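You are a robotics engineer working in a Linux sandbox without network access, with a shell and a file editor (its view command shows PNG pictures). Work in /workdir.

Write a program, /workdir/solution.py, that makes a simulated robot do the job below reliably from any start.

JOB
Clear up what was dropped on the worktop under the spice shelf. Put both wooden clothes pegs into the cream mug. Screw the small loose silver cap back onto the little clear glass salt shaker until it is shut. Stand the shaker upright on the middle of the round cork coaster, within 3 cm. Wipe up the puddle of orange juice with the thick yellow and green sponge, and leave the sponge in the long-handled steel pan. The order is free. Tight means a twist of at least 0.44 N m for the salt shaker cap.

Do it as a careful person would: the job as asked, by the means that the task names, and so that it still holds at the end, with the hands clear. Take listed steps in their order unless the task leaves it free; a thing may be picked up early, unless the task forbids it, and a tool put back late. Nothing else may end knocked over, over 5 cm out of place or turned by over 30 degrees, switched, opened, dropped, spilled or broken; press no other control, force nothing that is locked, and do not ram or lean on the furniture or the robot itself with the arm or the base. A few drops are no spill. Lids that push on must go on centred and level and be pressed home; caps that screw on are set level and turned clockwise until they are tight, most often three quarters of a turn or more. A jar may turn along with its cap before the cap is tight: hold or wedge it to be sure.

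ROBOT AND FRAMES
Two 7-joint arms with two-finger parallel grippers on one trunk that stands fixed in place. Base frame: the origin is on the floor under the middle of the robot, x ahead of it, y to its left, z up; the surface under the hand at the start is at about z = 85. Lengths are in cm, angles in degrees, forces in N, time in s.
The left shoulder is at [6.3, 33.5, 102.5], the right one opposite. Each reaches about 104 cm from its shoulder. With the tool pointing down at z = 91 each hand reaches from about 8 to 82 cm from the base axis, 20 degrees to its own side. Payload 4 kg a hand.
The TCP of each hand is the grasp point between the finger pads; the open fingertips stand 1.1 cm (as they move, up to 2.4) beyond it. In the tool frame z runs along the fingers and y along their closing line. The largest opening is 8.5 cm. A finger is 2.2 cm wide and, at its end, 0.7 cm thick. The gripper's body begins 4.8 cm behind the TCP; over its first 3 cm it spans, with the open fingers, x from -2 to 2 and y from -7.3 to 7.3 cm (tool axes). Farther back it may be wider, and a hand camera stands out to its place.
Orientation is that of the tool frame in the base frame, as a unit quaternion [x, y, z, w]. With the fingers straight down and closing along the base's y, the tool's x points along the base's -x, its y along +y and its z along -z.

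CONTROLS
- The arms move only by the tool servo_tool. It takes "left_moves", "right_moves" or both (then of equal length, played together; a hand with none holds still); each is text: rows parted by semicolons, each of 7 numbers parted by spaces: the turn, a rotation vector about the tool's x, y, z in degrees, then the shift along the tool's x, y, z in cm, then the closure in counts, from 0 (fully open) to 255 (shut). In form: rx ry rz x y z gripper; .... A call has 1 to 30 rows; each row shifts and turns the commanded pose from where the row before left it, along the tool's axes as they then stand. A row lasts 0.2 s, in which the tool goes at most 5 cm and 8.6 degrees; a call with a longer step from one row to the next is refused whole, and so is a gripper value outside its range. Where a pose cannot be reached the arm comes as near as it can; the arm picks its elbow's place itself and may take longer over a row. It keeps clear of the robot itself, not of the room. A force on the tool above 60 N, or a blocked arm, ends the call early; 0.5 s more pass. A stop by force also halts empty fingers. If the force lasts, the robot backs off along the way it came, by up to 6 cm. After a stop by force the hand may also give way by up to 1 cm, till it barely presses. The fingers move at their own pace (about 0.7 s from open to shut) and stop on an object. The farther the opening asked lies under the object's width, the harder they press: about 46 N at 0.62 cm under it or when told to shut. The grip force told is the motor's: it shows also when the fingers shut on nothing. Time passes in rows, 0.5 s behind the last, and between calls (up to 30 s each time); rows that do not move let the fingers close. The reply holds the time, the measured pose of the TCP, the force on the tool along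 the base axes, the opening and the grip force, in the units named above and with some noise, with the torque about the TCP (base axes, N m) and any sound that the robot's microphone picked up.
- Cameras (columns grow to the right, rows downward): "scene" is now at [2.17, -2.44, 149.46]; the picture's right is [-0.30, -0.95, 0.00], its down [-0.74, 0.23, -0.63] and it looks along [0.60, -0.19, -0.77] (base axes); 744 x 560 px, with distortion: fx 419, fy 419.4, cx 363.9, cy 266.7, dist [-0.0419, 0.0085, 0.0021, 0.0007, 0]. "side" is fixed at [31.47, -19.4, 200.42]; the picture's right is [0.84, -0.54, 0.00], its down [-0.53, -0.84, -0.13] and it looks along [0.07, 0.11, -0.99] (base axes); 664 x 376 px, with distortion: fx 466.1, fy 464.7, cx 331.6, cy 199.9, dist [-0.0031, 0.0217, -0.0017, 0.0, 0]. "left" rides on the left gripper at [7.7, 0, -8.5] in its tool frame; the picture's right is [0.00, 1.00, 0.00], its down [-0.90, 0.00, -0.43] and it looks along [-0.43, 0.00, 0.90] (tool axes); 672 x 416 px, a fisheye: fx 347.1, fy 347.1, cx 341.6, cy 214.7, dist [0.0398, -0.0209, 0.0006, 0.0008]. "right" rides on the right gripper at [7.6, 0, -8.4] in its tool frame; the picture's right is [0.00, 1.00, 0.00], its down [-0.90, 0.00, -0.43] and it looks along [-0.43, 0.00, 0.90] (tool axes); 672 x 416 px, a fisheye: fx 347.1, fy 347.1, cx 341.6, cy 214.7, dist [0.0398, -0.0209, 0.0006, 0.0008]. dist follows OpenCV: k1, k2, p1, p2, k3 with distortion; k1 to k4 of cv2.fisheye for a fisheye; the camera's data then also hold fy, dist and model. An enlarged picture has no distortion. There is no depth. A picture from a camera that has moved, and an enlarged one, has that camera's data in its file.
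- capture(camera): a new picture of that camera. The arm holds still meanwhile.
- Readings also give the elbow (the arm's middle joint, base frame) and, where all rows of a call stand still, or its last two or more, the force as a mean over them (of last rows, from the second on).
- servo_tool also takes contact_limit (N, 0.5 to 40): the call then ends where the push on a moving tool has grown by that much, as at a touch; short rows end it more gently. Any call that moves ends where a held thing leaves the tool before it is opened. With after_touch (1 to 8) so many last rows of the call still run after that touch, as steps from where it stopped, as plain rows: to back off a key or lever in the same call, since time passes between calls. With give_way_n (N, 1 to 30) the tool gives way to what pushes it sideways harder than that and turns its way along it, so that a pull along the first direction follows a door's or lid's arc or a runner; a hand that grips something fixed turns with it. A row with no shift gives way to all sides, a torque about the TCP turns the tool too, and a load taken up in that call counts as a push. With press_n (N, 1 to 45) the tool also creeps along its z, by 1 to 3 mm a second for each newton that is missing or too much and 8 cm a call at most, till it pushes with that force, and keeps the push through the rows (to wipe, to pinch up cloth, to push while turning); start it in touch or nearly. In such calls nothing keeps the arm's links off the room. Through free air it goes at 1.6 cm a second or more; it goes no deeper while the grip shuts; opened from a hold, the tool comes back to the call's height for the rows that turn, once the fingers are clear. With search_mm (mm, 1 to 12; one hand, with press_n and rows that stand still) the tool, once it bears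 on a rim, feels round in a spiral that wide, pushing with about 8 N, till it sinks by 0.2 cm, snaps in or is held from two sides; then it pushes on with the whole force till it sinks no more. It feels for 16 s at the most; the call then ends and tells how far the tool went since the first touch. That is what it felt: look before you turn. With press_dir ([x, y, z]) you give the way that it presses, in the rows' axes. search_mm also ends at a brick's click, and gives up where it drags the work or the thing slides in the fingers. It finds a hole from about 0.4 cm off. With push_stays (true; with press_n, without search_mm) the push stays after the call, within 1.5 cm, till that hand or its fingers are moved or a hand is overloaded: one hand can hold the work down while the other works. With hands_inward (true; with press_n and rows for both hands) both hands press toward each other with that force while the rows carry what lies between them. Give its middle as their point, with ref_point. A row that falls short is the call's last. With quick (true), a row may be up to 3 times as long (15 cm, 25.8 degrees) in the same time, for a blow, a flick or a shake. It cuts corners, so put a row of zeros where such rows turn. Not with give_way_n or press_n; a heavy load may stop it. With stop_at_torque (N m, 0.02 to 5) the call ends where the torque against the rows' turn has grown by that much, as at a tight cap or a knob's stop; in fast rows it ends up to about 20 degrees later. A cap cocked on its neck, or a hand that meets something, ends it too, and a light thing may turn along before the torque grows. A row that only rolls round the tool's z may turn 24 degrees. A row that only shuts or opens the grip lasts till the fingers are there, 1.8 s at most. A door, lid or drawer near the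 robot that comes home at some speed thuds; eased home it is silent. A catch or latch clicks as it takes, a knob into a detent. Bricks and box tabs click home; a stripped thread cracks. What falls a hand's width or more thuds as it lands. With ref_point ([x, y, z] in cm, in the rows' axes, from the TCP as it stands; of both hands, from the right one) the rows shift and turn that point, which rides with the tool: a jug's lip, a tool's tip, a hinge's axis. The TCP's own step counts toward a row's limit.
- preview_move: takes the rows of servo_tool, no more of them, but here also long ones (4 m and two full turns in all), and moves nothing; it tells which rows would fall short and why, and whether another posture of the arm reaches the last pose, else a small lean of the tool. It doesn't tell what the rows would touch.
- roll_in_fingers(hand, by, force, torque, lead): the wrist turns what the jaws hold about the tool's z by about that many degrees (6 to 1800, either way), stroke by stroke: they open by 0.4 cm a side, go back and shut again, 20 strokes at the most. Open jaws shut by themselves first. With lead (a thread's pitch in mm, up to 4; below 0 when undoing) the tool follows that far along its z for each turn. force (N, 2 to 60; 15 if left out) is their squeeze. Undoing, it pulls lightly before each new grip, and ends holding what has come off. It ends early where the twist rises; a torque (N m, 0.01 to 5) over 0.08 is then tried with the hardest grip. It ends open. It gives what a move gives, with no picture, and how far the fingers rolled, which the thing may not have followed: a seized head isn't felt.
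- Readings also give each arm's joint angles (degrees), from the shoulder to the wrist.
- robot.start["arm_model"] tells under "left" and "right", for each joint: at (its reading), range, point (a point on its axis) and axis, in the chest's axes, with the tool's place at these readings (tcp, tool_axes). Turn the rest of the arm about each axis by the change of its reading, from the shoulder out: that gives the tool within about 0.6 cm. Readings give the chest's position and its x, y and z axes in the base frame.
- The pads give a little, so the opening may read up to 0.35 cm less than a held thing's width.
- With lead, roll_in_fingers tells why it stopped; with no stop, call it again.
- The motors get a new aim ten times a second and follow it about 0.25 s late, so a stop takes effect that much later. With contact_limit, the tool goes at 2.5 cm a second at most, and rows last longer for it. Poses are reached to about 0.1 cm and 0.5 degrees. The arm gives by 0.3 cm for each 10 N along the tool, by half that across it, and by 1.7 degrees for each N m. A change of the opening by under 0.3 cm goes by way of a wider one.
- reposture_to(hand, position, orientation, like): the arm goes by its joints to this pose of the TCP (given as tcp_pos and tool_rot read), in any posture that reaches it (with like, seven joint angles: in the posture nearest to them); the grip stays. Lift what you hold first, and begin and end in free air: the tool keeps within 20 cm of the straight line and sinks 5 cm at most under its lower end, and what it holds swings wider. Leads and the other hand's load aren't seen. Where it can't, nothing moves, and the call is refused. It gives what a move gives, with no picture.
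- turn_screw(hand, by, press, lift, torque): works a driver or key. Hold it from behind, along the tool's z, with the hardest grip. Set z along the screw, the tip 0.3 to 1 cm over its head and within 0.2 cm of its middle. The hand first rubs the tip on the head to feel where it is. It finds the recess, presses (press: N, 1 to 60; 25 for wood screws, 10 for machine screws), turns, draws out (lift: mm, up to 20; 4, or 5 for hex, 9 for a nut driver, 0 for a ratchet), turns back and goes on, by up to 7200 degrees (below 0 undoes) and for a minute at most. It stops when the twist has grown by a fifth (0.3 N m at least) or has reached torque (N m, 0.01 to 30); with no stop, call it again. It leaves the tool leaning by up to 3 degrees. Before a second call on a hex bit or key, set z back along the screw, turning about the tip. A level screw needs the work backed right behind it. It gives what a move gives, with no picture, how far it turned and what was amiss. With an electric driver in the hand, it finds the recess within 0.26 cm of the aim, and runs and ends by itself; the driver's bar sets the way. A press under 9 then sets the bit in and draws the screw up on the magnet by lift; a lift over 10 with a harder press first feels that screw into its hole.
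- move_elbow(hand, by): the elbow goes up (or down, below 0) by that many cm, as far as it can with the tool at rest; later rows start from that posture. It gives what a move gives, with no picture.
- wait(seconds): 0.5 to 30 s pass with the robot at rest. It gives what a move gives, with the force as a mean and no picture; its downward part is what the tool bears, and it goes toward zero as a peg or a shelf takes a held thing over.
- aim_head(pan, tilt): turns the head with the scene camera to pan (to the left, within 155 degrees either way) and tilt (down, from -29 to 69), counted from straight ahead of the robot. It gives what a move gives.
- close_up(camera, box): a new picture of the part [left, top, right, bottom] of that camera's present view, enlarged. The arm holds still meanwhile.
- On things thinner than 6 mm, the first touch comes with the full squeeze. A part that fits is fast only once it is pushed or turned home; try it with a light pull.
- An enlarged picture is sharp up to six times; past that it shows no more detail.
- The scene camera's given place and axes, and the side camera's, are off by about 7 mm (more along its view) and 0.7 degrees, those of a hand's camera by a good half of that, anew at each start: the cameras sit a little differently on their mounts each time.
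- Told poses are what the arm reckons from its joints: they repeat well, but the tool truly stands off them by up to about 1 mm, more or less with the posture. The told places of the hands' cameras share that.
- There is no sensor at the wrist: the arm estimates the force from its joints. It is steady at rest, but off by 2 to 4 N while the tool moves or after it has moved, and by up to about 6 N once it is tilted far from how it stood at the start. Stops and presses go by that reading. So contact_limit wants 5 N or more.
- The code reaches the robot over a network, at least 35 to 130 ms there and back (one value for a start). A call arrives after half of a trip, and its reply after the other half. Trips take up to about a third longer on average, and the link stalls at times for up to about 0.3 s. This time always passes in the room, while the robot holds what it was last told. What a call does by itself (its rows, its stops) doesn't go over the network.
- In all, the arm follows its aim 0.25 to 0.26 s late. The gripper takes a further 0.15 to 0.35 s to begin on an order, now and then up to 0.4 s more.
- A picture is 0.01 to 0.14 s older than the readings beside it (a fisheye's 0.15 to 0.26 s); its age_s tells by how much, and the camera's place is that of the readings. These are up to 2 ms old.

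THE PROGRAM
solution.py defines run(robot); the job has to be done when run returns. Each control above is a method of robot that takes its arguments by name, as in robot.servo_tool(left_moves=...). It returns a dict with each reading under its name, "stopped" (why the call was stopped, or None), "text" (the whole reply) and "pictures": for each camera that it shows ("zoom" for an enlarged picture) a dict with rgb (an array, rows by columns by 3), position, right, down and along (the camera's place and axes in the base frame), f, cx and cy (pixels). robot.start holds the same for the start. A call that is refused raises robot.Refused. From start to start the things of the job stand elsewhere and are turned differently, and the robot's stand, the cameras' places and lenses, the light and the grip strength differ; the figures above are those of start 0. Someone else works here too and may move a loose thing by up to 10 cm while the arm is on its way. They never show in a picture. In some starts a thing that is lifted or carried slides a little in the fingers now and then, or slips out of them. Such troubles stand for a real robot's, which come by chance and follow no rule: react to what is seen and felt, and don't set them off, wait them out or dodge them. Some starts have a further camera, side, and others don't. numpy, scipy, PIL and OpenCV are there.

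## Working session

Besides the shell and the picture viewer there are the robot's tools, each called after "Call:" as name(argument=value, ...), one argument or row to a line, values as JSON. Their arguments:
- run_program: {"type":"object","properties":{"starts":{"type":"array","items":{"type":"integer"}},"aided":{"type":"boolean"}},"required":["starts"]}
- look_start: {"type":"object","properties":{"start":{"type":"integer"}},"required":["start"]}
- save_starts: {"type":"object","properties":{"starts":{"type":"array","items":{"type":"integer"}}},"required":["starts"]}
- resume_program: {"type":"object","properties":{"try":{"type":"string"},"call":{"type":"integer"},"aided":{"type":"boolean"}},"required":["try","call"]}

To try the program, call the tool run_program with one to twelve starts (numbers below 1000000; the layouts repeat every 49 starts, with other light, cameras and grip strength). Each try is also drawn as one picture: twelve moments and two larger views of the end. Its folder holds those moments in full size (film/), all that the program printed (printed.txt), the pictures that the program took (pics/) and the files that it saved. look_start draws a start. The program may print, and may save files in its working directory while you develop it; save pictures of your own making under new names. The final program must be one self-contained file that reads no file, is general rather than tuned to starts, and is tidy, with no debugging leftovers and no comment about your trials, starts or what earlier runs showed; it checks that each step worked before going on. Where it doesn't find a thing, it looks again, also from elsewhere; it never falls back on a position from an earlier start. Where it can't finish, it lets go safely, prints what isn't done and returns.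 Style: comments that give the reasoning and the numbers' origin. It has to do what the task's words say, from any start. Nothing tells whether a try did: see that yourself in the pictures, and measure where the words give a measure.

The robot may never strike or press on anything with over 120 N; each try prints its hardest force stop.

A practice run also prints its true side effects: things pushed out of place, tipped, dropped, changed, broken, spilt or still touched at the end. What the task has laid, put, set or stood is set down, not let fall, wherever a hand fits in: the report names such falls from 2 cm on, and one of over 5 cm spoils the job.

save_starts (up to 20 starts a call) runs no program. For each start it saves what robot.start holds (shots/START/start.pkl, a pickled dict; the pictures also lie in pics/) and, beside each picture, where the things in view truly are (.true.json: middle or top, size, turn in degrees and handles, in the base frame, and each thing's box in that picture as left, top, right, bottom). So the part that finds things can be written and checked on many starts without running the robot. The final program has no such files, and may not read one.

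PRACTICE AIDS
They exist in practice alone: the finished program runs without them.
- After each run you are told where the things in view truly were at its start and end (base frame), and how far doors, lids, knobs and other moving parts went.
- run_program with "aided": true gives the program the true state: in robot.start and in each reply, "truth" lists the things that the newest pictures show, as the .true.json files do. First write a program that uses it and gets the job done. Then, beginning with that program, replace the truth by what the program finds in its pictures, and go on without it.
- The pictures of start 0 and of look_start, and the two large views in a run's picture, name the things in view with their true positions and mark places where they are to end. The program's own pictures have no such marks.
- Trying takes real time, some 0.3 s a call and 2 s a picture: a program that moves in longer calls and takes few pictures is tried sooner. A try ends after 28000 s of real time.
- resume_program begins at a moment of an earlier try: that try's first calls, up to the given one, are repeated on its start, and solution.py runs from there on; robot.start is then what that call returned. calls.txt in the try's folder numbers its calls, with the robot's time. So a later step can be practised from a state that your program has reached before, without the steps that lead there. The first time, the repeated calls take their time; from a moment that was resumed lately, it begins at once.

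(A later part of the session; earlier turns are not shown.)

```bash
cd /workdir; cat src/80_hands.py
```

```text
# ---------------------------------------------------------------------------
# Picking up and setting down
# ---------------------------------------------------------------------------

class NoWay(Trouble):
    """No safe move was found; another step may make room."""


@dataclass
class Hold:
    """A thing as it stands, and the pose in which a hand takes it."""
    solid: Solid
    pose: np.ndarray
    width: float

    def __post_init__(self):
        # Closing fingers turn a long thing into line with them.
        self.solid = replace(self.solid, yaw=self.solid.yaw + wrap(self.pose[5] - self.solid.yaw, 180))

    @property
    def load(self):
        spheres = self.solid.filling()
        return np.c_[(spheres[:, :3] - self.pose[:3]) @ axes_of(self.pose), spheres[:, 3]]

    def level(self, xy, bottom, turns):
        """The poses that hold the thing as it stood, but at a new place and turned."""
        turn = rotation(np.outer(turns, UP))[:, :2, :2]
        return np.c_[xy + turn @ (self.pose[:2] - self.solid.xy), np.full(len(turn), self.pose[2] + bottom - self.solid.bottom),
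                     turn @ self.pose[3:5], self.pose[5] + turns]


@dataclass
class Grip:
    """A way of taking a thing; the numbers are openings in cm."""
    poses: callable  # gives the (pose, hover, cost) rows to choose from
    approach: tuple  # on the way in: the usual one, then one for tight places
    asked: float
    held: tuple      # the readings between which the thing is in the hand
    release: float


TURNS = np.arange(0.0, 360, 15)
GUARD = 9        # N; a push that ends a careful move.  The reading's own error is up to 6.
LIFT = 2.5       # loads are carried no higher than they need be: this clears the mats with some sag
CAP_GRIP = 2.55  # the TCP's height over the cap's lower edge, with the fingertips just short of that edge


def options(rows):
    """Columns of arrays from rows of values."""
    return [np.array(column, float) for column in zip(*rows)]


def peg_grips(peg):
    """A peg taken by its end, with the fingers leaning along it, can be lowered
    upright into the mug, where the hand doesn't fit.  The nose gives a firmer hold
    than the thin, springy tails."""
    for end, lean, inward, camera, steep in itertools.product((0, 180), (45, 30, 15, 0), (0, 1.3, 2.6), (0, 180), (0, 1)):
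        towards = peg.yaw + end
        # The pad's lowest corner comes just over the worktop, so far from the end that the pad covers it.
        corner = [1.1 if camera else -1.1, 0, tip_reach(1.3)]
        spot = np.r_[peg.xy - (3.7 - 0.02 * lean - inward) * heading(towards), peg.bottom + 0.15]
        pose = placed(make_pose(peg.xy, 0, towards + camera, lean, towards), corner, spot)
        hover = shifted(backed(pose, 2.0 if steep else 6.0), z=6.0 if steep else 1.5)
        yield pose, hover, (45 - lean) / 45 + inward / 2 + 0.5 * steep + camera / 180 + 3 * (end == 0)


def skew_grips(peg):
    """By its middle and askew, for a peg that lies where the hand can't get into line with it."""
    for end, skew, lean, camera in itertools.product((0, 180), range(-60, 61, 15), (0, 15, 30, 45, 60), (0, 180)):
        towards = peg.yaw + end + skew
        corner = [1.1 if camera else -1.1, 0, tip_reach(1.3)]
        spot = np.r_[peg.xy - (1.1 - lean / 60) * heading(towards), peg.bottom + 0.15]
        pose = placed(make_pose(peg.xy, 0, towards + camera, lean, towards), corner, spot)
        yield pose, shifted(backed(pose, 3.0), z=2.5), (skew / 30) ** 2 + lean / 60 + camera / 180


def sponge_grips(sponge):
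    """Across its width, with the pads' lowest corner 1.3 cm over its underside,
    so that they stay off the worktop in wiping."""
    for end, lean, camera in itertools.product((0, 180), (0, 15, 28, 37, 45), (0, 180)):
        towards = sponge.yaw + end
        corner = [1.1 if camera else -1.1, 0, tip_reach(3.9)]
        spot = np.r_[sponge.xy - (1.1 - lean / 45) * heading(towards), sponge.bottom + 1.3 - lean / 150]
        pose = placed(make_pose(sponge.xy, 0, towards + camera, lean, towards), corner, spot)
        yield pose, shifted(backed(pose, 4.0), z=3.0 + (sponge.bottom > TABLE) * 3), lean / 45 + camera / 180 * (lean > 0)


def cap_grips(cap):
    """From straight above, since the wrist is to turn the cap about its own axis."""
    for yaw in TURNS:
        pose = make_pose(cap.xy, cap.bottom + CAP_GRIP, yaw)
        yield pose, shifted(pose, z=6.5), 0.0


def shaker_grips(shaker):
    """By the body, with the middle of the pads just under its centre of mass, 3.6 cm over the foot."""
    for yaw, lean in itertools.product(TURNS, (0, 20, 40, 60)):
        pose = placed(make_pose(shaker.xy, 0, yaw, lean), [0, 0, 0.8], np.r_[shaker.xy, shaker.bottom + 3.6])
        yield pose, shifted(backed(pose, 7.0), z=2.0), abs(lean - 30) / 15


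# A peg reads 1.3, or 0.85 where its tails are pinched.  The sponge is only squashed to 3.9,
# at which it pushes back with 6 N.  The shaker, 3.9 wide, gets about 20 N: it tapers upwards,
# so the full squeeze would drive it out of the fingers.  The pads give by up to 0.35.
GRIPS = {"peg": Grip(peg_grips, (3.2, 2.3), 0.0, (0.5, 1.7), 2.5),
         "cap": Grip(cap_grips, (5.4, 4.7), 0.0, (3.2, 3.9), 5.0),
         "shaker": Grip(shaker_grips, (6.6, 5.4), 3.4, (3.3, 4.5), 5.6),
         "sponge": Grip(sponge_grips, (8.2, 7.2), 3.9, (3.5, 4.5), 7.2)}
SKEW_GRIP = replace(GRIPS["peg"], poses=skew_grips, approach=(7.5, 5.6))


def favouring(costs, plan):
    """Costs that keep to an earlier plan's option as long as it can be done."""
    return costs - 20.0 * (np.arange(len(costs)) == (plan.option if plan else -1))


class Hands:
    """Takes and sets down things, with a look before and a check after."""

    def __init__(self, motion, eyes):
        self.motion, self.eyes = motion, eyes
        self.holds = {}

    def approach(self, plan, replan, target):
        """Goes to a plan's first pose, looks, and plans anew, until the hand waits
        at the right place: the target may be moved while the arm is on its way."""
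        hand = plan.hand
        for _ in range(5):
            self.carry(hand, plan.route)
            if self.eyes.check(hand, target) and hand in self.holds:
                raise Trouble(f"the {target} has been moved, and a full hand hides too much to follow it")
            plan = replan(plan)
            if plan is None:
                raise Trouble(f"the {hand} hand finds no way to the {target} any more")
            if steps_between(self.motion.pose(hand), plan.poses[0], 1.5, 15) < 1:
                self.carry(hand, plan.poses[0])
                return plan
        raise Trouble(f"the {hand} hand does not settle at the {target}")

    def holding(self, hand):
        hold = self.holds[hand]
        low, high = GRIPS[kind_of(hold.solid.name)].held
        return low < self.motion.opening(hand) < high and self.motion.reading[hand + "_gripper_force"] > 1.5

    def carry(self, hand, waypoints, speed=3.0, **limits):
        """A move that must get to its end, with the load still in the hand."""
        stopped = self.motion.follow(hand, waypoints, speed, **limits)
        self.keep_hold(hand)
        if stopped:
            raise Trouble(f"the {hand} hand was stopped: {stopped}")

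    def keep_hold(self, hand):
        """The shaker tapers, so the opening also tells when it has slid by 1.5 cm or more."""
        if hand not in self.holds:
            return
        hold = self.holds[hand]
        if not self.holding(hand):
            raise Trouble(f"the {self.forget(hand).solid.name} is not in the {hand} hand")
        if hold.solid.name == "shaker" and self.motion.opening(hand) < hold.width - 0.2:
            self.lower(hand)
            raise Trouble(f"the shaker has slid in the {hand} hand, and needs a new grip")

    def forget(self, hand):
        self.motion.load[hand] = NO_LOAD
        return self.holds.pop(hand)

    def feel_to(self, hand, pose, slack, limit=GUARD):
        """Goes slowly to a pose; a touch may end the move so much before it."""
        stopped = self.motion.follow(hand, pose, 0.5, contact_limit=limit)
        self.keep_hold(hand)
        if np.linalg.norm(self.motion.pose(hand)[:3] - pose[:3]) > slack:
            raise Trouble(f"the {hand} hand met something on its way in: {stopped}")

    def bear_down(self, hand, pose):
        """Sinks until the hand touches, at most 0.6 cm below a pose.  Returns the reading
        that means a push of 7 N, for it is off by a few newtons, as shows in the air."""
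        push = float(np.clip(7 + self.motion.reading[hand + "_contact_force"][2], 3, 13))
        self.motion.follow(hand, shifted(pose, z=-0.6), 0.5, contact_limit=6)
        return push

    def rub(self, hand, waypoints, push, speed):
        """Goes along the worktop with a steady push."""
        waypoints = np.array(waypoints)
        waypoints[:, 2] = self.motion.pose(hand)[2]
        self.carry(hand, waypoints, speed, press_n=push)

    # -- picking up --------------------------------------------------------

    def plan_pick(self, name, grip, onward, hands, earlier=None):
        """The plan for the grip that is best together with what is to follow.
        onward(plan, hold) gives the cost of the rest, which is infinite if it can't be done."""
        solid = self.eyes.thing(name)
        poses, hovers, base_costs = options(grip.poses(solid))
        touching, best = (name,) + FLAT, (np.inf, None)
        for opening in grip.approach:
            legs = [Leg(hovers, opening), Leg(poses, opening, touching=touching),
                    *(Leg(shifted(poses, z=z), grip.held[1], None, touching, (name,)) for z in (0, LIFT))]
            for hand in hands:
                costs = favouring(base_costs, earlier)
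                for _ in range(16):
                    plan = self.motion.plan(hand, legs, costs)
                    if plan is None or plan.cost + 2 > best[0]:
                        break
                    total = plan.cost + onward(plan, Hold(solid, plan.poses[1], grip.held[1]))
                    if total < best[0]:
                        best = total, plan
                    costs[np.abs(poses - poses[plan.option]).max(1) < 0.01] = np.inf
                    if earlier and best[1]:
                        break
            if best[1]:
                break
        return best[1]

    def pick(self, name, onward, hands=HANDS, grip=None):
        """Returns the hand that has taken the thing."""
        grip = grip or GRIPS[kind_of(name)]
        plan = self.plan_pick(name, grip, onward, hands)
        if plan is None:
            raise NoWay(f"no hand has a way to take the {name}")
        hand = plan.hand
        self.motion.set_fingers(hand, plan.opening)
        plan = self.approach(plan, partial(self.plan_pick, name, grip, onward, [hand]), name)
        if abs(self.motion.opening(hand) - plan.opening) > 0.3:
            self.motion.set_fingers(hand, plan.opening)
        self.feel_to(hand, plan.poses[1], 0.5)
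        width = self.motion.set_fingers(hand, grip.asked)
        self.holds[hand] = Hold(self.eyes.things[name], self.motion.pose(hand), width)
        self.keep_hold(hand)
        del self.eyes.things[name]
        self.motion.load[hand] = self.holds[hand].load
        self.carry(hand, plan.poses[-1], 1.0)
        return hand

    # -- setting down ------------------------------------------------------

    def plan_drop(self, hand, hold, ways, touching, after=None, earlier=None):
        """A plan over (pose, hover, retreat, cost) options of where to let go."""
        poses, hovers, retreats, costs = ways
        taken, release = (hold.solid.name,), GRIPS[kind_of(hold.solid.name)].release
        legs = [Leg(hovers, hold.width, hold.load, ("worktop",), taken), Leg(poses, hold.width, hold.load, touching, taken),
                Leg(poses, release, None, touching, taken), Leg(retreats, release, None, touching, taken)]
        return self.motion.plan(hand, legs, favouring(costs, earlier), after)

    def onward(self, ways, touching):
        """For pick(): the cost of setting the thing down afterwards."""
        def cost(plan, hold):
            rest = self.plan_drop(plan.hand, hold, ways(hold), touching, after=plan)
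            return rest.cost if rest else np.inf
        return cost

    def drop(self, hand, ways, touching, target, slack):
        """Sets the load down by the best of ways(hold), in or on a target that is
        looked at on the way and again before the fingers open."""
        hold = self.holds[hand]

        def replan(earlier=None):
            return self.plan_drop(hand, hold, ways(hold), touching, earlier=earlier)

        plan = replan()
        if plan is None:
            raise NoWay(f"there is no way to set the {hold.solid.name} down")
        plan = self.approach(plan, replan, target)
        self.feel_to(hand, plan.poses[1], slack)
        if target and self.eyes.has_left(target, hand):
            self.carry(hand, plan.poses[0], 2.0)
            raise Trouble(f"the {target} has been moved")
        self.let_go(hand)
        self.carry(hand, plan.poses[-1], 2.0)
        return plan

    def let_go(self, hand):
        self.motion.set_fingers(hand, GRIPS[kind_of(self.forget(hand).solid.name)].release)

    def lower(self, hand):
        """Sets the load down on whatever is under it."""
        self.motion.follow(hand, shifted(self.motion.pose(hand), z=-25.0), 0.5, contact_limit=6)
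        self.let_go(hand)

    @staticmethod
    def standing(xy, bottom, hold):
        """Ways to stand a thing at a place, as it stood before and turned as little as may be."""
        poses = hold.level(xy, bottom, TURNS)
        return poses, shifted(poses, z=LIFT), shifted(backed(poses, 6.0), z=2.0), np.abs(wrap(TURNS)) / 180

    def stand(self, hand, xy, bottom):
        """A thing that has slid in the fingers touches down early, but stands all the same."""
        hold = self.holds[hand]
        plan = self.drop(hand, partial(self.standing, xy, bottom), FLAT, None, LIFT)
        solid, yaw = hold.solid, hold.solid.yaw + plan.poses[1][5] - hold.pose[5]
        self.eyes.things[solid.name] = replace(solid, yaw=yaw).at(xy, bottom)

    def move(self, name, xy, grip=None):
        """Takes a thing to another place on the worktop."""
        hand = self.pick(name, self.onward(partial(self.standing, xy, TABLE), FLAT), grip=grip)
        self.stand(hand, xy, TABLE)
        self.eyes.trust[name] = 0.2
        self.eyes.park(hand)

    def put_back(self, hand):
        """Sets the load down where it was, or on the nearest free place that the hand gets to."""
        solid = self.holds[hand].solid
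        places = [(solid.xy, solid.bottom)] + [(xy, TABLE) for xy in self.eyes.free_places(solid)]
        for xy, bottom in places:
            try:
                return self.stand(hand, xy, bottom)
            except NoWay:
                continue
        self.lower(hand)

    def back_off(self, hand):
        """An empty hand lets go of what it steadies and draws back from among the things."""
        if self.motion.reading[hand + "_gripper_force"] > 1.5:
            self.motion.set_fingers(hand, self.motion.opening(hand) + 2.4)
        pose = self.motion.pose(hand)
        if pose[2] < TABLE + 11:
            self.motion.follow(hand, shifted(backed(pose, 5.0), z=1.0), 0.5, contact_limit=GUARD)
```

```bash
cd /workdir; cat src/85_job.py; cat dev/spy.py
```

```text
# ---------------------------------------------------------------------------
# The job
# ---------------------------------------------------------------------------

MUG_FLOOR = TABLE + 0.7
TIGHT = 0.44                     # N m, from the task
SEATED = TABLE + 7.05 + CAP_GRIP  # the TCP's height when the cap has sunk 0.75 cm over the neck, onto its thread
OFF_CAP = 6.0                    # an opening at which no finger brushes the cap and turns it back
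TILT = 10                        # degrees, which dips the cap's edge 0.3 cm


def hooking(xy, yaw, side, offset, height, tilt=0.0, twist=0.0):
    """The pose that holds the middle of the cap's opening at a height, off the shaker's
    axis towards one finger's side, and with the edge on that side dipped."""
    across = side * heading(yaw + 90)
    return placed(np.r_[0, 0, 0, -tilt * across, yaw + twist], [0, 0, CAP_GRIP], np.r_[xy + offset * across, height])


class Job:
    ATTEMPTS = 5  # for each step

    def __init__(self, robot):
        self.motion = Motion(robot)
        self.eyes = Eyes(self.motion)
        self.hands = Hands(self.motion, self.eyes)
        self.failures = Counter()  # by step
        self.pegs_in_mug = 0
        self.turned, self.tight = 0.0, False  # the cap

    # -- the pegs ----------------------------------------------------------

    def into_mug(self, hold):
        """Ways to lower a peg into the mug: as upright and as deep as the hand allows."""
        mug, load = self.eyes.thing("mug"), hold.load[:, :3]
        middle, tip = load.mean(0), load[np.argmax(np.linalg.norm(load, axis=1))]
        # The lean that would hang the peg straight down; its sign tells the camera's side.
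        upright = -bearing([tip[2] - middle[2], tip[0] - middle[0]])
        rows = []
        for yaw, tilt in itertools.product(TURNS, (0, 15, 30, 45)):
            pose = make_pose(mug.xy, 0, yaw, upright - np.sign(upright) * tilt)
            axes = axes_of(pose)
            for aside, fall in itertools.product((0, -0.8, 0.8), (1.0, 1.8, 3.0, 4.4)):
                place = np.r_[mug.xy + aside * heading(yaw) - (axes @ middle)[:2], MUG_FLOOR + fall + 0.5 - (axes @ tip)[2]]
                rows.append((np.r_[place, pose[3:]], mug.top + 1.8 - MUG_FLOOR - fall, 2 * fall + tilt / 30 + abs(aside) / 2))
        poses, rises, costs = options(rows)
        hovers = poses + np.outer(rises, np.r_[UP, 0, 0, 0])
        return poses, hovers, poses + np.outer(0.7 * rises, np.r_[UP, 0, 0, 0]), costs

    def put_peg_away(self, name):
        """A peg that can't be taken by its end where it lies is first brought into the open."""
        self.eyes.thing("mug")
        take = partial(self.hands.pick, name, self.hands.onward(self.into_mug, ()))
        try:
            hand = take()
        except NoWay:
            places = self.eyes.free_places(self.eyes.things[name])
            if not places:
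                raise
            self.hands.move(name, places[0], SKEW_GRIP)
            hand = take()
        # The second peg may come to rest on the first, a little higher up.
        self.hands.drop(hand, self.into_mug, (), "mug", 3.5)
        self.pegs_in_mug += 1

    # -- the juice and the sponge ------------------------------------------

    def into_pan(self, hold):
        """Ways to lay the sponge in the pan: as low as the open fingers' knuckles clear its rim.
        Far under the shelf the hand must lean more over the rim than it can inside the pan."""
        pan, middle, rows = self.eyes.thing("pan"), hold.load[:, :3].mean(0), []
        for gap, ahead, tip in itertools.product((0.4, 0.9, 1.4, 1.9), (0, 1), (0, 12)):
            for pose in hold.level(pan.xy, PAN_FLOOR + gap, TURNS):
                way = heading(bearing(pose[3:5]))
                hover = placed(pose + np.r_[0, 0, 0, tip * way, 0], middle, np.r_[pan.xy + ahead * way, pan.top + 3.1 + tip / 12])
                rows.append((shifted(pose, *ahead * way), hover, shifted(hover, z=-1.5), 4 * gap + ahead + tip / 6))
        return options(rows)

    def plan_wipe(self, hand, hold, after=None, earlier=None):
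        """A round of two strokes over the wet places, with the sponge's broad side
        ahead.  The sponge's middle goes past the juice's edge where there is room."""
        rounds, costs = [], []
        for turn, (past, cost) in itertools.product(TURNS, ((1.5, 0), (0, 2), (-1.5, 4))):
            frame = np.array([heading(hold.solid.yaw + turn), heading(hold.solid.yaw + turn + 90)])
            spread = self.eyes.juice @ frame.T
            centre, half = (spread.max(0) + spread.min(0)) / 2, np.ptp(spread, axis=0) / 2
            lane, stroke = np.clip(half[0] - 2.5, 0.5, 3.5), max(half[1] + past, 2.0)
            corners = (centre + [(-lane, -stroke), (-lane, stroke), (lane, stroke), (lane, -stroke)]) @ frame
            rounds.append([hold.level(xy, TABLE, np.array([turn]))[0] for xy in corners])
            costs.append(cost)
        rounds = np.array(rounds).transpose(1, 0, 2)
        above = shifted(rounds[0], z=4.0)
        legs = [Leg(poses, hold.width, hold.load, ("worktop",), ("sponge",), 0.6) for poses in (above, *rounds, rounds[0], above)]
        return self.motion.plan(hand, legs, favouring(np.array(costs, float), earlier), after)

    def wipe(self, hand):
        """Wipes until the pictures show the place dry, and then it is dry."""
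        hold = self.hands.holds[hand]
        for _ in range(5):
            plan = self.plan_wipe(hand, hold)
            if plan is None:
                raise Trouble("there is no way to wipe the juice")
            plan = self.hands.approach(plan, lambda earlier: self.plan_wipe(hand, hold, earlier=earlier), None)
            push = self.hands.bear_down(hand, plan.poses[1])
            for _ in range(3):
                self.hands.rub(hand, plan.poses[2:-1], push, 1.5)
            self.hands.carry(hand, plan.poses[-1], 1.5)
            self.look_for_juice(hand)
            if not len(self.eyes.juice):
                return
        raise Trouble("the juice is still there after wiping")

    def look_for_juice(self, hand):
        """Takes the sponge aside until the head or the hand's camera sees all of the wiped place."""
        hold, puddle = self.hands.holds[hand], self.eyes.puddle
        here = self.motion.pose(hand)
        poses = [hold.level(puddle + distance * heading(here[5] + angle), TABLE + 6, np.array([here[5] - hold.pose[5]]))[0]
                 for distance in (10, 13) for angle in (180, 135, -135, 90, -90)]
        self.motion.travel(hand, poses, np.tile([0, 1, 1, 3, 3], 2))
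        self.hands.keep_hold(hand)
        scene = self.eyes.look("scene")
        self.eyes.find_juice([self.eyes.look(hand), self.eyes.zoom(scene, np.r_[puddle, TABLE], 16)])

    def wipe_up(self):
        def onward(plan, hold):
            wiping = self.plan_wipe(plan.hand, hold, plan) if len(self.eyes.juice) else replace(plan, cost=0)
            return wiping.cost + self.hands.onward(self.into_pan, ())(wiping, hold) if wiping else np.inf

        if self.eyes.puddle is None:
            raise Trouble("the juice has not been found")
        self.eyes.thing("pan")
        hand = self.hands.pick("sponge", onward)
        if len(self.eyes.juice):
            self.wipe(hand)
        hold = self.hands.holds[hand]
        plan = self.hands.drop(hand, self.into_pan, (), "pan", 2.0)
        sponge = replace(hold.solid, yaw=hold.solid.yaw + plan.poses[1][5] - hold.pose[5])
        self.eyes.things["sponge"] = sponge.at(self.eyes.things["pan"].xy, PAN_FLOOR)

    # -- the shaker --------------------------------------------------------

    def plan_holder(self, hand, xy, costs, other=None):
        """The hand that holds the shaker comes almost level, with the pads' tips past
        its axis, which keeps that hand's camera out of the upper hand's way."""
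        poses = np.array([placed(make_pose(xy, 0, yaw, lean), [0, 0, 1.0], np.r_[xy, TABLE + height])
                          for yaw in TURNS for lean, height in ((75, 3.3), (80, 3.7))])
        legs = [Leg(shifted(backed(poses, 6.0), z=1.0), 7.0, None, (), ("cap",), other=other),
                Leg(poses, 7.0, None, ("shaker",), ("cap",), other=other)]
        return self.motion.plan(hand, legs, costs)

    def plan_turner(self, hand, xy, load, holder=None, after=None, earlier=None):
        """The upper hand waits over the shaker, tilts the cap both ways on its neck,
        makes a stroke and leaves, all beside the holding arm's spheres."""
        strokes = np.repeat([90, 60, 40], len(TURNS))
        middles = np.array([make_pose(xy, SEATED, yaw) for yaw in np.tile(TURNS, 3)])
        half = np.outer(strokes / 2, [0, 0, 0, 0, 0, 1])
        wait = Leg(shifted(middles, z=4.5), 3.6, load, ("worktop",), ("cap",))
        tilts = [np.array([hooking(xy, pose[5], side, -0.45, SHAPES["shaker"].top, TILT) for pose in middles]) for side in (1, -1)]
        work = [(poses, 3.6) for poses in tilts] + [(poses, OFF_CAP) for poses in (middles + half, middles - half, wait.poses)]
        legs = [wait, replace(wait, other=holder, margin=1.0)]
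        legs += [Leg(poses, opening, None, ("shaker",), ("cap",), other=holder) for poses, opening in work]
        return self.motion.plan(hand, legs, favouring((90 - strokes) / 20, earlier), after)

    def plan_capping(self, hand, xy, load, after=None, earlier=None):
        """The plans of the upper hand and of the holder, or None twice."""
        holder, costs = other_hand(hand), np.tile([0.0, 0.5], len(TURNS))
        for _ in range(8):
            holding = self.plan_holder(holder, xy, costs, NO_LOAD)
            if holding is None:
                break
            plan = self.plan_turner(hand, xy, load, self.motion.body(holder, holding.joints, 3.7), after, earlier)
            if plan:
                return replace(plan, cost=plan.cost + holding.cost), holding
            costs[holding.option] = np.inf
        return None, None

    def make_room_for_capping(self):
        """Returns the hands that could turn the cap.  Under the shelf or between other
        things two hands can't work; the shaker is then first stood somewhere better."""
        things, shaker = self.eyes.things, self.eyes.thing("shaker")
        try:
            for xy in [shaker.xy] + self.eyes.free_places(shaker):
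                things["shaker"] = shaker.at(xy, shaker.bottom)
                plans = [plan for plan, _ in (self.plan_capping(hand, xy, NO_LOAD) for hand in HANDS) if plan]
                if plans:
                    break
            else:
                raise NoWay("there is no room to work on the shaker with both hands")
        finally:
            things["shaker"] = shaker
        if xy is not shaker.xy:
            self.hands.move("shaker", xy)
        return [plan.hand for plan in sorted(plans, key=lambda plan: plan.cost)]

    def close_shaker(self):
        """One hand brings the cap over the shaker, the other takes hold of the glass,
        and the first sets the cap on and turns it."""
        eyes, hands, motion = self.eyes, self.hands, self.motion

        def onward(plan, hold):
            rest, _ = self.plan_capping(plan.hand, eyes.thing("shaker").xy, hold.load, after=plan)
            return rest.cost if rest else np.inf

        def replan(earlier=None):
            nonlocal holding
            plan, holding = self.plan_capping(hand, eyes.thing("shaker").xy, motion.load[hand], earlier=earlier)
            return plan

        uppers = self.make_room_for_capping()
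        hand = uppers[0] if eyes.capped else hands.pick("cap", onward, uppers)
        holder, holding = other_hand(hand), None
        if eyes.capped:
            motion.set_fingers(hand, OFF_CAP)
        plan = replan()
        if plan is None:
            raise Trouble("the hands find no way to the shaker")
        plan = hands.approach(plan, replan, "shaker")
        holding = self.take_hold_of_shaker(holder, holding)
        xy = eyes.things["shaker"].xy
        plan = self.plan_turner(hand, xy, motion.load[hand], earlier=plan)
        if plan is None:
            raise Trouble("the upper hand finds no way past the holding one")
        wait, *_, start, end, _ = plan.poses
        hands.carry(hand, plan.route)
        if eyes.capped:
            hands.feel_to(hand, np.r_[xy, SEATED, wait[3:]], 0.5)
        else:
            self.seat_cap(hand, xy, wait[5])
        start[:3] = motion.pose(hand)[:3]
        self.tighten(hand, start, start[5] - end[5])
        hands.carry(hand, wait, 1.5)
        motion.set_fingers(holder, 7.0)
        hands.carry(holder, holding.poses[0], 1.5)
        eyes.park(holder)

    def take_hold_of_shaker(self, hand, intended):
        """Grips the glass from the side, if possible in the intended way, and notes
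        where it then stands: the fingers push it onto their middle plane."""
        motion, eyes = self.motion, self.eyes
        costs = 2 * np.abs(wrap(np.repeat(TURNS, 2) - intended.poses[1][5]) / 15) ** 2

        def replan(_=None):
            return self.plan_holder(hand, eyes.things["shaker"].xy, favouring(costs, intended))

        plan = replan()
        if plan is None:
            raise Trouble("the holding hand finds no way to the shaker")
        motion.set_fingers(hand, 7.0)
        plan = self.hands.approach(plan, replan, "shaker")
        self.hands.feel_to(hand, plan.poses[1], 0.5)
        low, high = GRIPS["shaker"].held
        if not low < motion.set_fingers(hand, 0) < high:
            raise Trouble("the shaker is not between the fingers")
        shaker, (position, axes) = eyes.things["shaker"], motion.tool(hand)
        shaker.xy = shaker.xy + axes[:2, 1] * ((position[:2] - shaker.xy) @ axes[:2, 1])
        return plan

    def seat_cap(self, hand, xy, yaw):
        """The cap has 0.3 mm of play on the neck, less than can be seen.  So it is put on
        as one does it blind: tilted, with its low edge beside the neck, drawn across until
        that edge catches, and levelled with a wiggle.  Once it sinks, a push takes it onto
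        the thread."""
        motion, hands = self.motion, self.hands
        # The lip's height as this grip feels it, with the cap set down well off the middle.
        hands.carry(hand, hooking(xy, yaw, 1, 0.6, SHAPES["shaker"].top + 0.6), 1.0)
        motion.servo(hand, np.zeros((12, 6)), press_n=5)
        lip = max(motion.pose(hand)[2] - CAP_GRIP, SHAPES["shaker"].top - 0.15)
        # One try catches the neck from 0.25 cm off; the later ones start further aside.
        for aside, side in itertools.product((0, 0.25, -0.25, 0.5, -0.5), (1, -1)):
            at = partial(hooking, xy + aside * heading(yaw), yaw, side)
            marks = [at(0.55, lip + 0.1, TILT), at(-0.45, lip + 0.1, TILT), at(-0.45, lip + 0.1, 0, -8),
                     at(-0.3, lip + 0.1, 0, 8), at(-0.15, lip + 0.1, 0, -8)]
            hands.carry(hand, [shifted(motion.pose(hand), z=0.8), at(0.55, lip + 0.8, TILT), marks[0]], 0.4)
            motion.trace(hand, np.vstack([np.linspace(a, b, rows + 1)[1:] for a, b, rows
                                          in zip(marks, marks[1:], (10, 12, 4, 4))]), press_n=4.5)
            hands.keep_hold(hand)
            # On the lip it sinks by nothing, in the neck's mouth by 0.3 and onto the thread by 0.7.
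            if motion.pose(hand)[2] < lip + CAP_GRIP - 0.17 and self.push_cap(hand, lip + CAP_GRIP - 0.55):
                hands.forget(hand)
                self.eyes.capped, self.eyes.things["shaker"].top = True, TABLE + SHUT_HEIGHT
                return
        hands.carry(hand, shifted(motion.pose(hand), z=4.0), 0.5)
        raise Trouble("the cap does not go onto the neck")

    def push_cap(self, hand, height):
        """Pushes harder and harder, then eases off; whether the TCP got below a height."""
        for force in (12, 18, 24):
            self.motion.servo(hand, np.zeros((8, 6)), press_n=force)
            sunk = self.motion.pose(hand)[2] < height
            if sunk:
                break
        self.motion.servo(hand, np.zeros((4, 6)), press_n=3)
        return sunk

    def turn_cap(self, hand, start, angle, limit):
        """Grips the cap anew and turns it clockwise; whether the twist grew to the limit."""
        motion, (low, high) = self.motion, GRIPS["cap"].held
        motion.set_fingers(hand, OFF_CAP)
        self.hands.carry(hand, start)
        if not low < motion.set_fingers(hand, 0) < high:
            raise Trouble("the cap is not between the fingers")
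        count = int(np.ceil(angle / 4))
        stopped = motion.servo(hand, [[0, 0, angle / count, 0, 0, 0]] * count, stop_at_torque=limit)
        self.turned += start[5] - motion.pose(hand)[5]
        if stopped and "torque grew" not in stopped:
            raise Trouble(f"the {hand} hand was stopped: {stopped}")
        return bool(stopped)

    def tighten(self, hand, start, stroke):
        """Turns stroke by stroke until the twist rises, then up to one and a half times
        what the task asks.  Weak fingers slip before that; they must then show, from a
        fresh grip, that the cap holds the twist asked for."""
        turn = partial(self.turn_cap, hand, start)
        for _ in range(int(640 / stroke)):  # the thread has about three quarters of a turn
            if not turn(stroke, 0.9 * TIGHT):
                continue
            if self.turned < 150:  # too early: the cap has wedged above its thread
                self.push_cap(hand, 0.0)
            elif turn(28, 1.5 * TIGHT) or turn(28, 1.1 * TIGHT):
                self.tight = True
                self.motion.set_fingers(hand, OFF_CAP)
                return
        self.push_cap(hand, 0.0)
        raise Trouble("the cap turns without getting tight")

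    def stand_shaker(self):
        def ways(hold):
            coaster = self.eyes.thing("coaster")
            return Hands.standing(coaster.xy, coaster.top, hold)

        self.eyes.thing("coaster")
        hand = self.hands.pick("shaker", self.hands.onward(ways, FLAT))
        shaker = self.hands.holds[hand].solid
        self.hands.drop(hand, ways, FLAT, "coaster", LIFT)
        coaster = self.eyes.things["coaster"]
        self.eyes.things["shaker"] = shaker.at(coaster.xy, coaster.top)

    # -- the whole ---------------------------------------------------------

    def open_steps(self):
        """What is still to do, as {words: action}.  Small things go first, to make room."""
        things, steps = self.eyes.things, {}
        pegs = [name for name in things if kind_of(name) == "peg"]
        for name in pegs or ["peg"] * (self.pegs_in_mug < 2):
            steps[f"put the {name} into the mug"] = partial(self.put_peg_away, name)
        if self.eyes.puddle is None or len(self.eyes.juice) or not self.eyes.sponge_in_pan():
            steps["wipe up the juice and leave the sponge in the pan"] = self.wipe_up
        shaker, coaster = things.get("shaker"), things.get("coaster")
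        capping = "screw the cap onto the shaker"
        if not self.tight:
            steps[capping] = self.close_shaker
        standing = shaker and coaster and np.linalg.norm(shaker.xy - coaster.xy) < 2
        if not standing and (self.tight or self.failures[capping] >= self.ATTEMPTS):
            steps["stand the shaker on the coaster"] = self.stand_shaker
        return steps

    def clear_hands(self):
        """Takes empty hands away, the upper one first, and then puts back what the others hold."""
        hands = self.hands
        empty = sorted(set(HANDS) - set(hands.holds), key=lambda hand: -self.motion.pose(hand)[2])
        for hand in empty:
            hands.back_off(hand)
        for hand in list(hands.holds):
            self.eyes.park(other_hand(hand))
            hands.put_back(hand)

    def look_over(self):
        """Surveys the worktop, and again from elsewhere while a thing is missing that an arm could knock over."""
        self.clear_hands()
        for _ in range(3):
            self.eyes.survey()
            if self.eyes.has_found("mug", "pan", "shaker", *TALL):
                break

    def run(self):
        """Works the steps off, the one that has failed least first, until a fresh
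        survey shows nothing left to do.  Returns what is not done."""
        failures, surveyed, disturbed = self.failures, False, True
        while failures["look"] < self.ATTEMPTS:
            step = "look"
            try:
                if disturbed:
                    self.look_over()
                    surveyed, disturbed = True, False
                steps = self.open_steps()
                left = [step for step in steps if failures[step] < self.ATTEMPTS]
                if not left and surveyed:
                    break
                if not left:
                    disturbed = True
                    continue
                step = min(left, key=lambda step: failures[step])
                print(f"{self.motion.reading['t']:.0f} s: {step}.")
                steps[step]()
                surveyed = False
                step = "look"
                for hand in HANDS:
                    self.eyes.park(hand)
                self.eyes.check()
            except Trouble as trouble:
                print(f"Trouble: {trouble}.")
                failures[step] += 1
                disturbed = not isinstance(trouble, NoWay) or bool(self.hands.holds) or failures[step] % 2 == 0
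        return list(self.open_steps())


def run(robot):
    left = Job(robot).run()
    print("Not done: " + "; ".join(left) + "." if left else "All done.")


import pickle as _pickle, sys as _sys, copy as _copy, time as _time
_plain_run = run


class _Spy:
    def __init__(s, robot):
        s._r, s.start, s.Refused, s._f, s._n = robot, robot.start, robot.Refused, open("log.pkl", "wb"), 0
        s._put("start", {}, robot.start)

    def _put(s, name, args, reply):
        fr, stack, job = _sys._getframe(2), [], None
        while fr:
            stack.append(fr.f_code.co_name)
            if isinstance(fr.f_locals.get("self"), Job): job = fr.f_locals["self"]
            fr = fr.f_back
        r = dict(reply)
        r["pictures"] = {k: {a: b for a, b in p.items() if a != "rgb"} for k, p in (reply.get("pictures") or {}).items()}
        st = {}
        if job is not None and hasattr(job, "hands"):
            E = job.eyes
            st = dict(things={k: dict(vars(v)) for k, v in E.things.items()}, room=(E.room.back, E.room.side), mounts=E.mounts,
                      holds={h: dict(solid=dict(vars(v.solid)), pose=v.pose, width=v.width) for h, v in job.hands.holds.items()},
                      load=job.motion.load, juice=len(E.juice), wary=E.wary)
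        _pickle.dump(dict(n=s._n, name=name, args=args, reply=r, stack=stack, state=st, cpu=_time.process_time()), s._f); s._f.flush(); s._n += 1

    def __getattr__(s, name):
        def f(**args):
            try: reply = getattr(s._r, name)(**args)
            except s.Refused as e:
                s._put(name, args, dict(refused=str(e))); raise
            s._put(name, args, reply)
            return reply
        return f


def run(robot):
    np.set_printoptions(precision=2, suppress=True, linewidth=200)
    import builtins
    spy, n = _Spy(robot), [0]
    def say(*a):
        builtins.print("[%d]" % spy._n, *a)
        n[0] += str(a[0]).startswith("Trouble")
        if n[0] >= _LIMIT: raise SystemExit
    globals()["print"] = say
    try: _plain_run(spy)
    except SystemExit: pass
_LIMIT = 7
```

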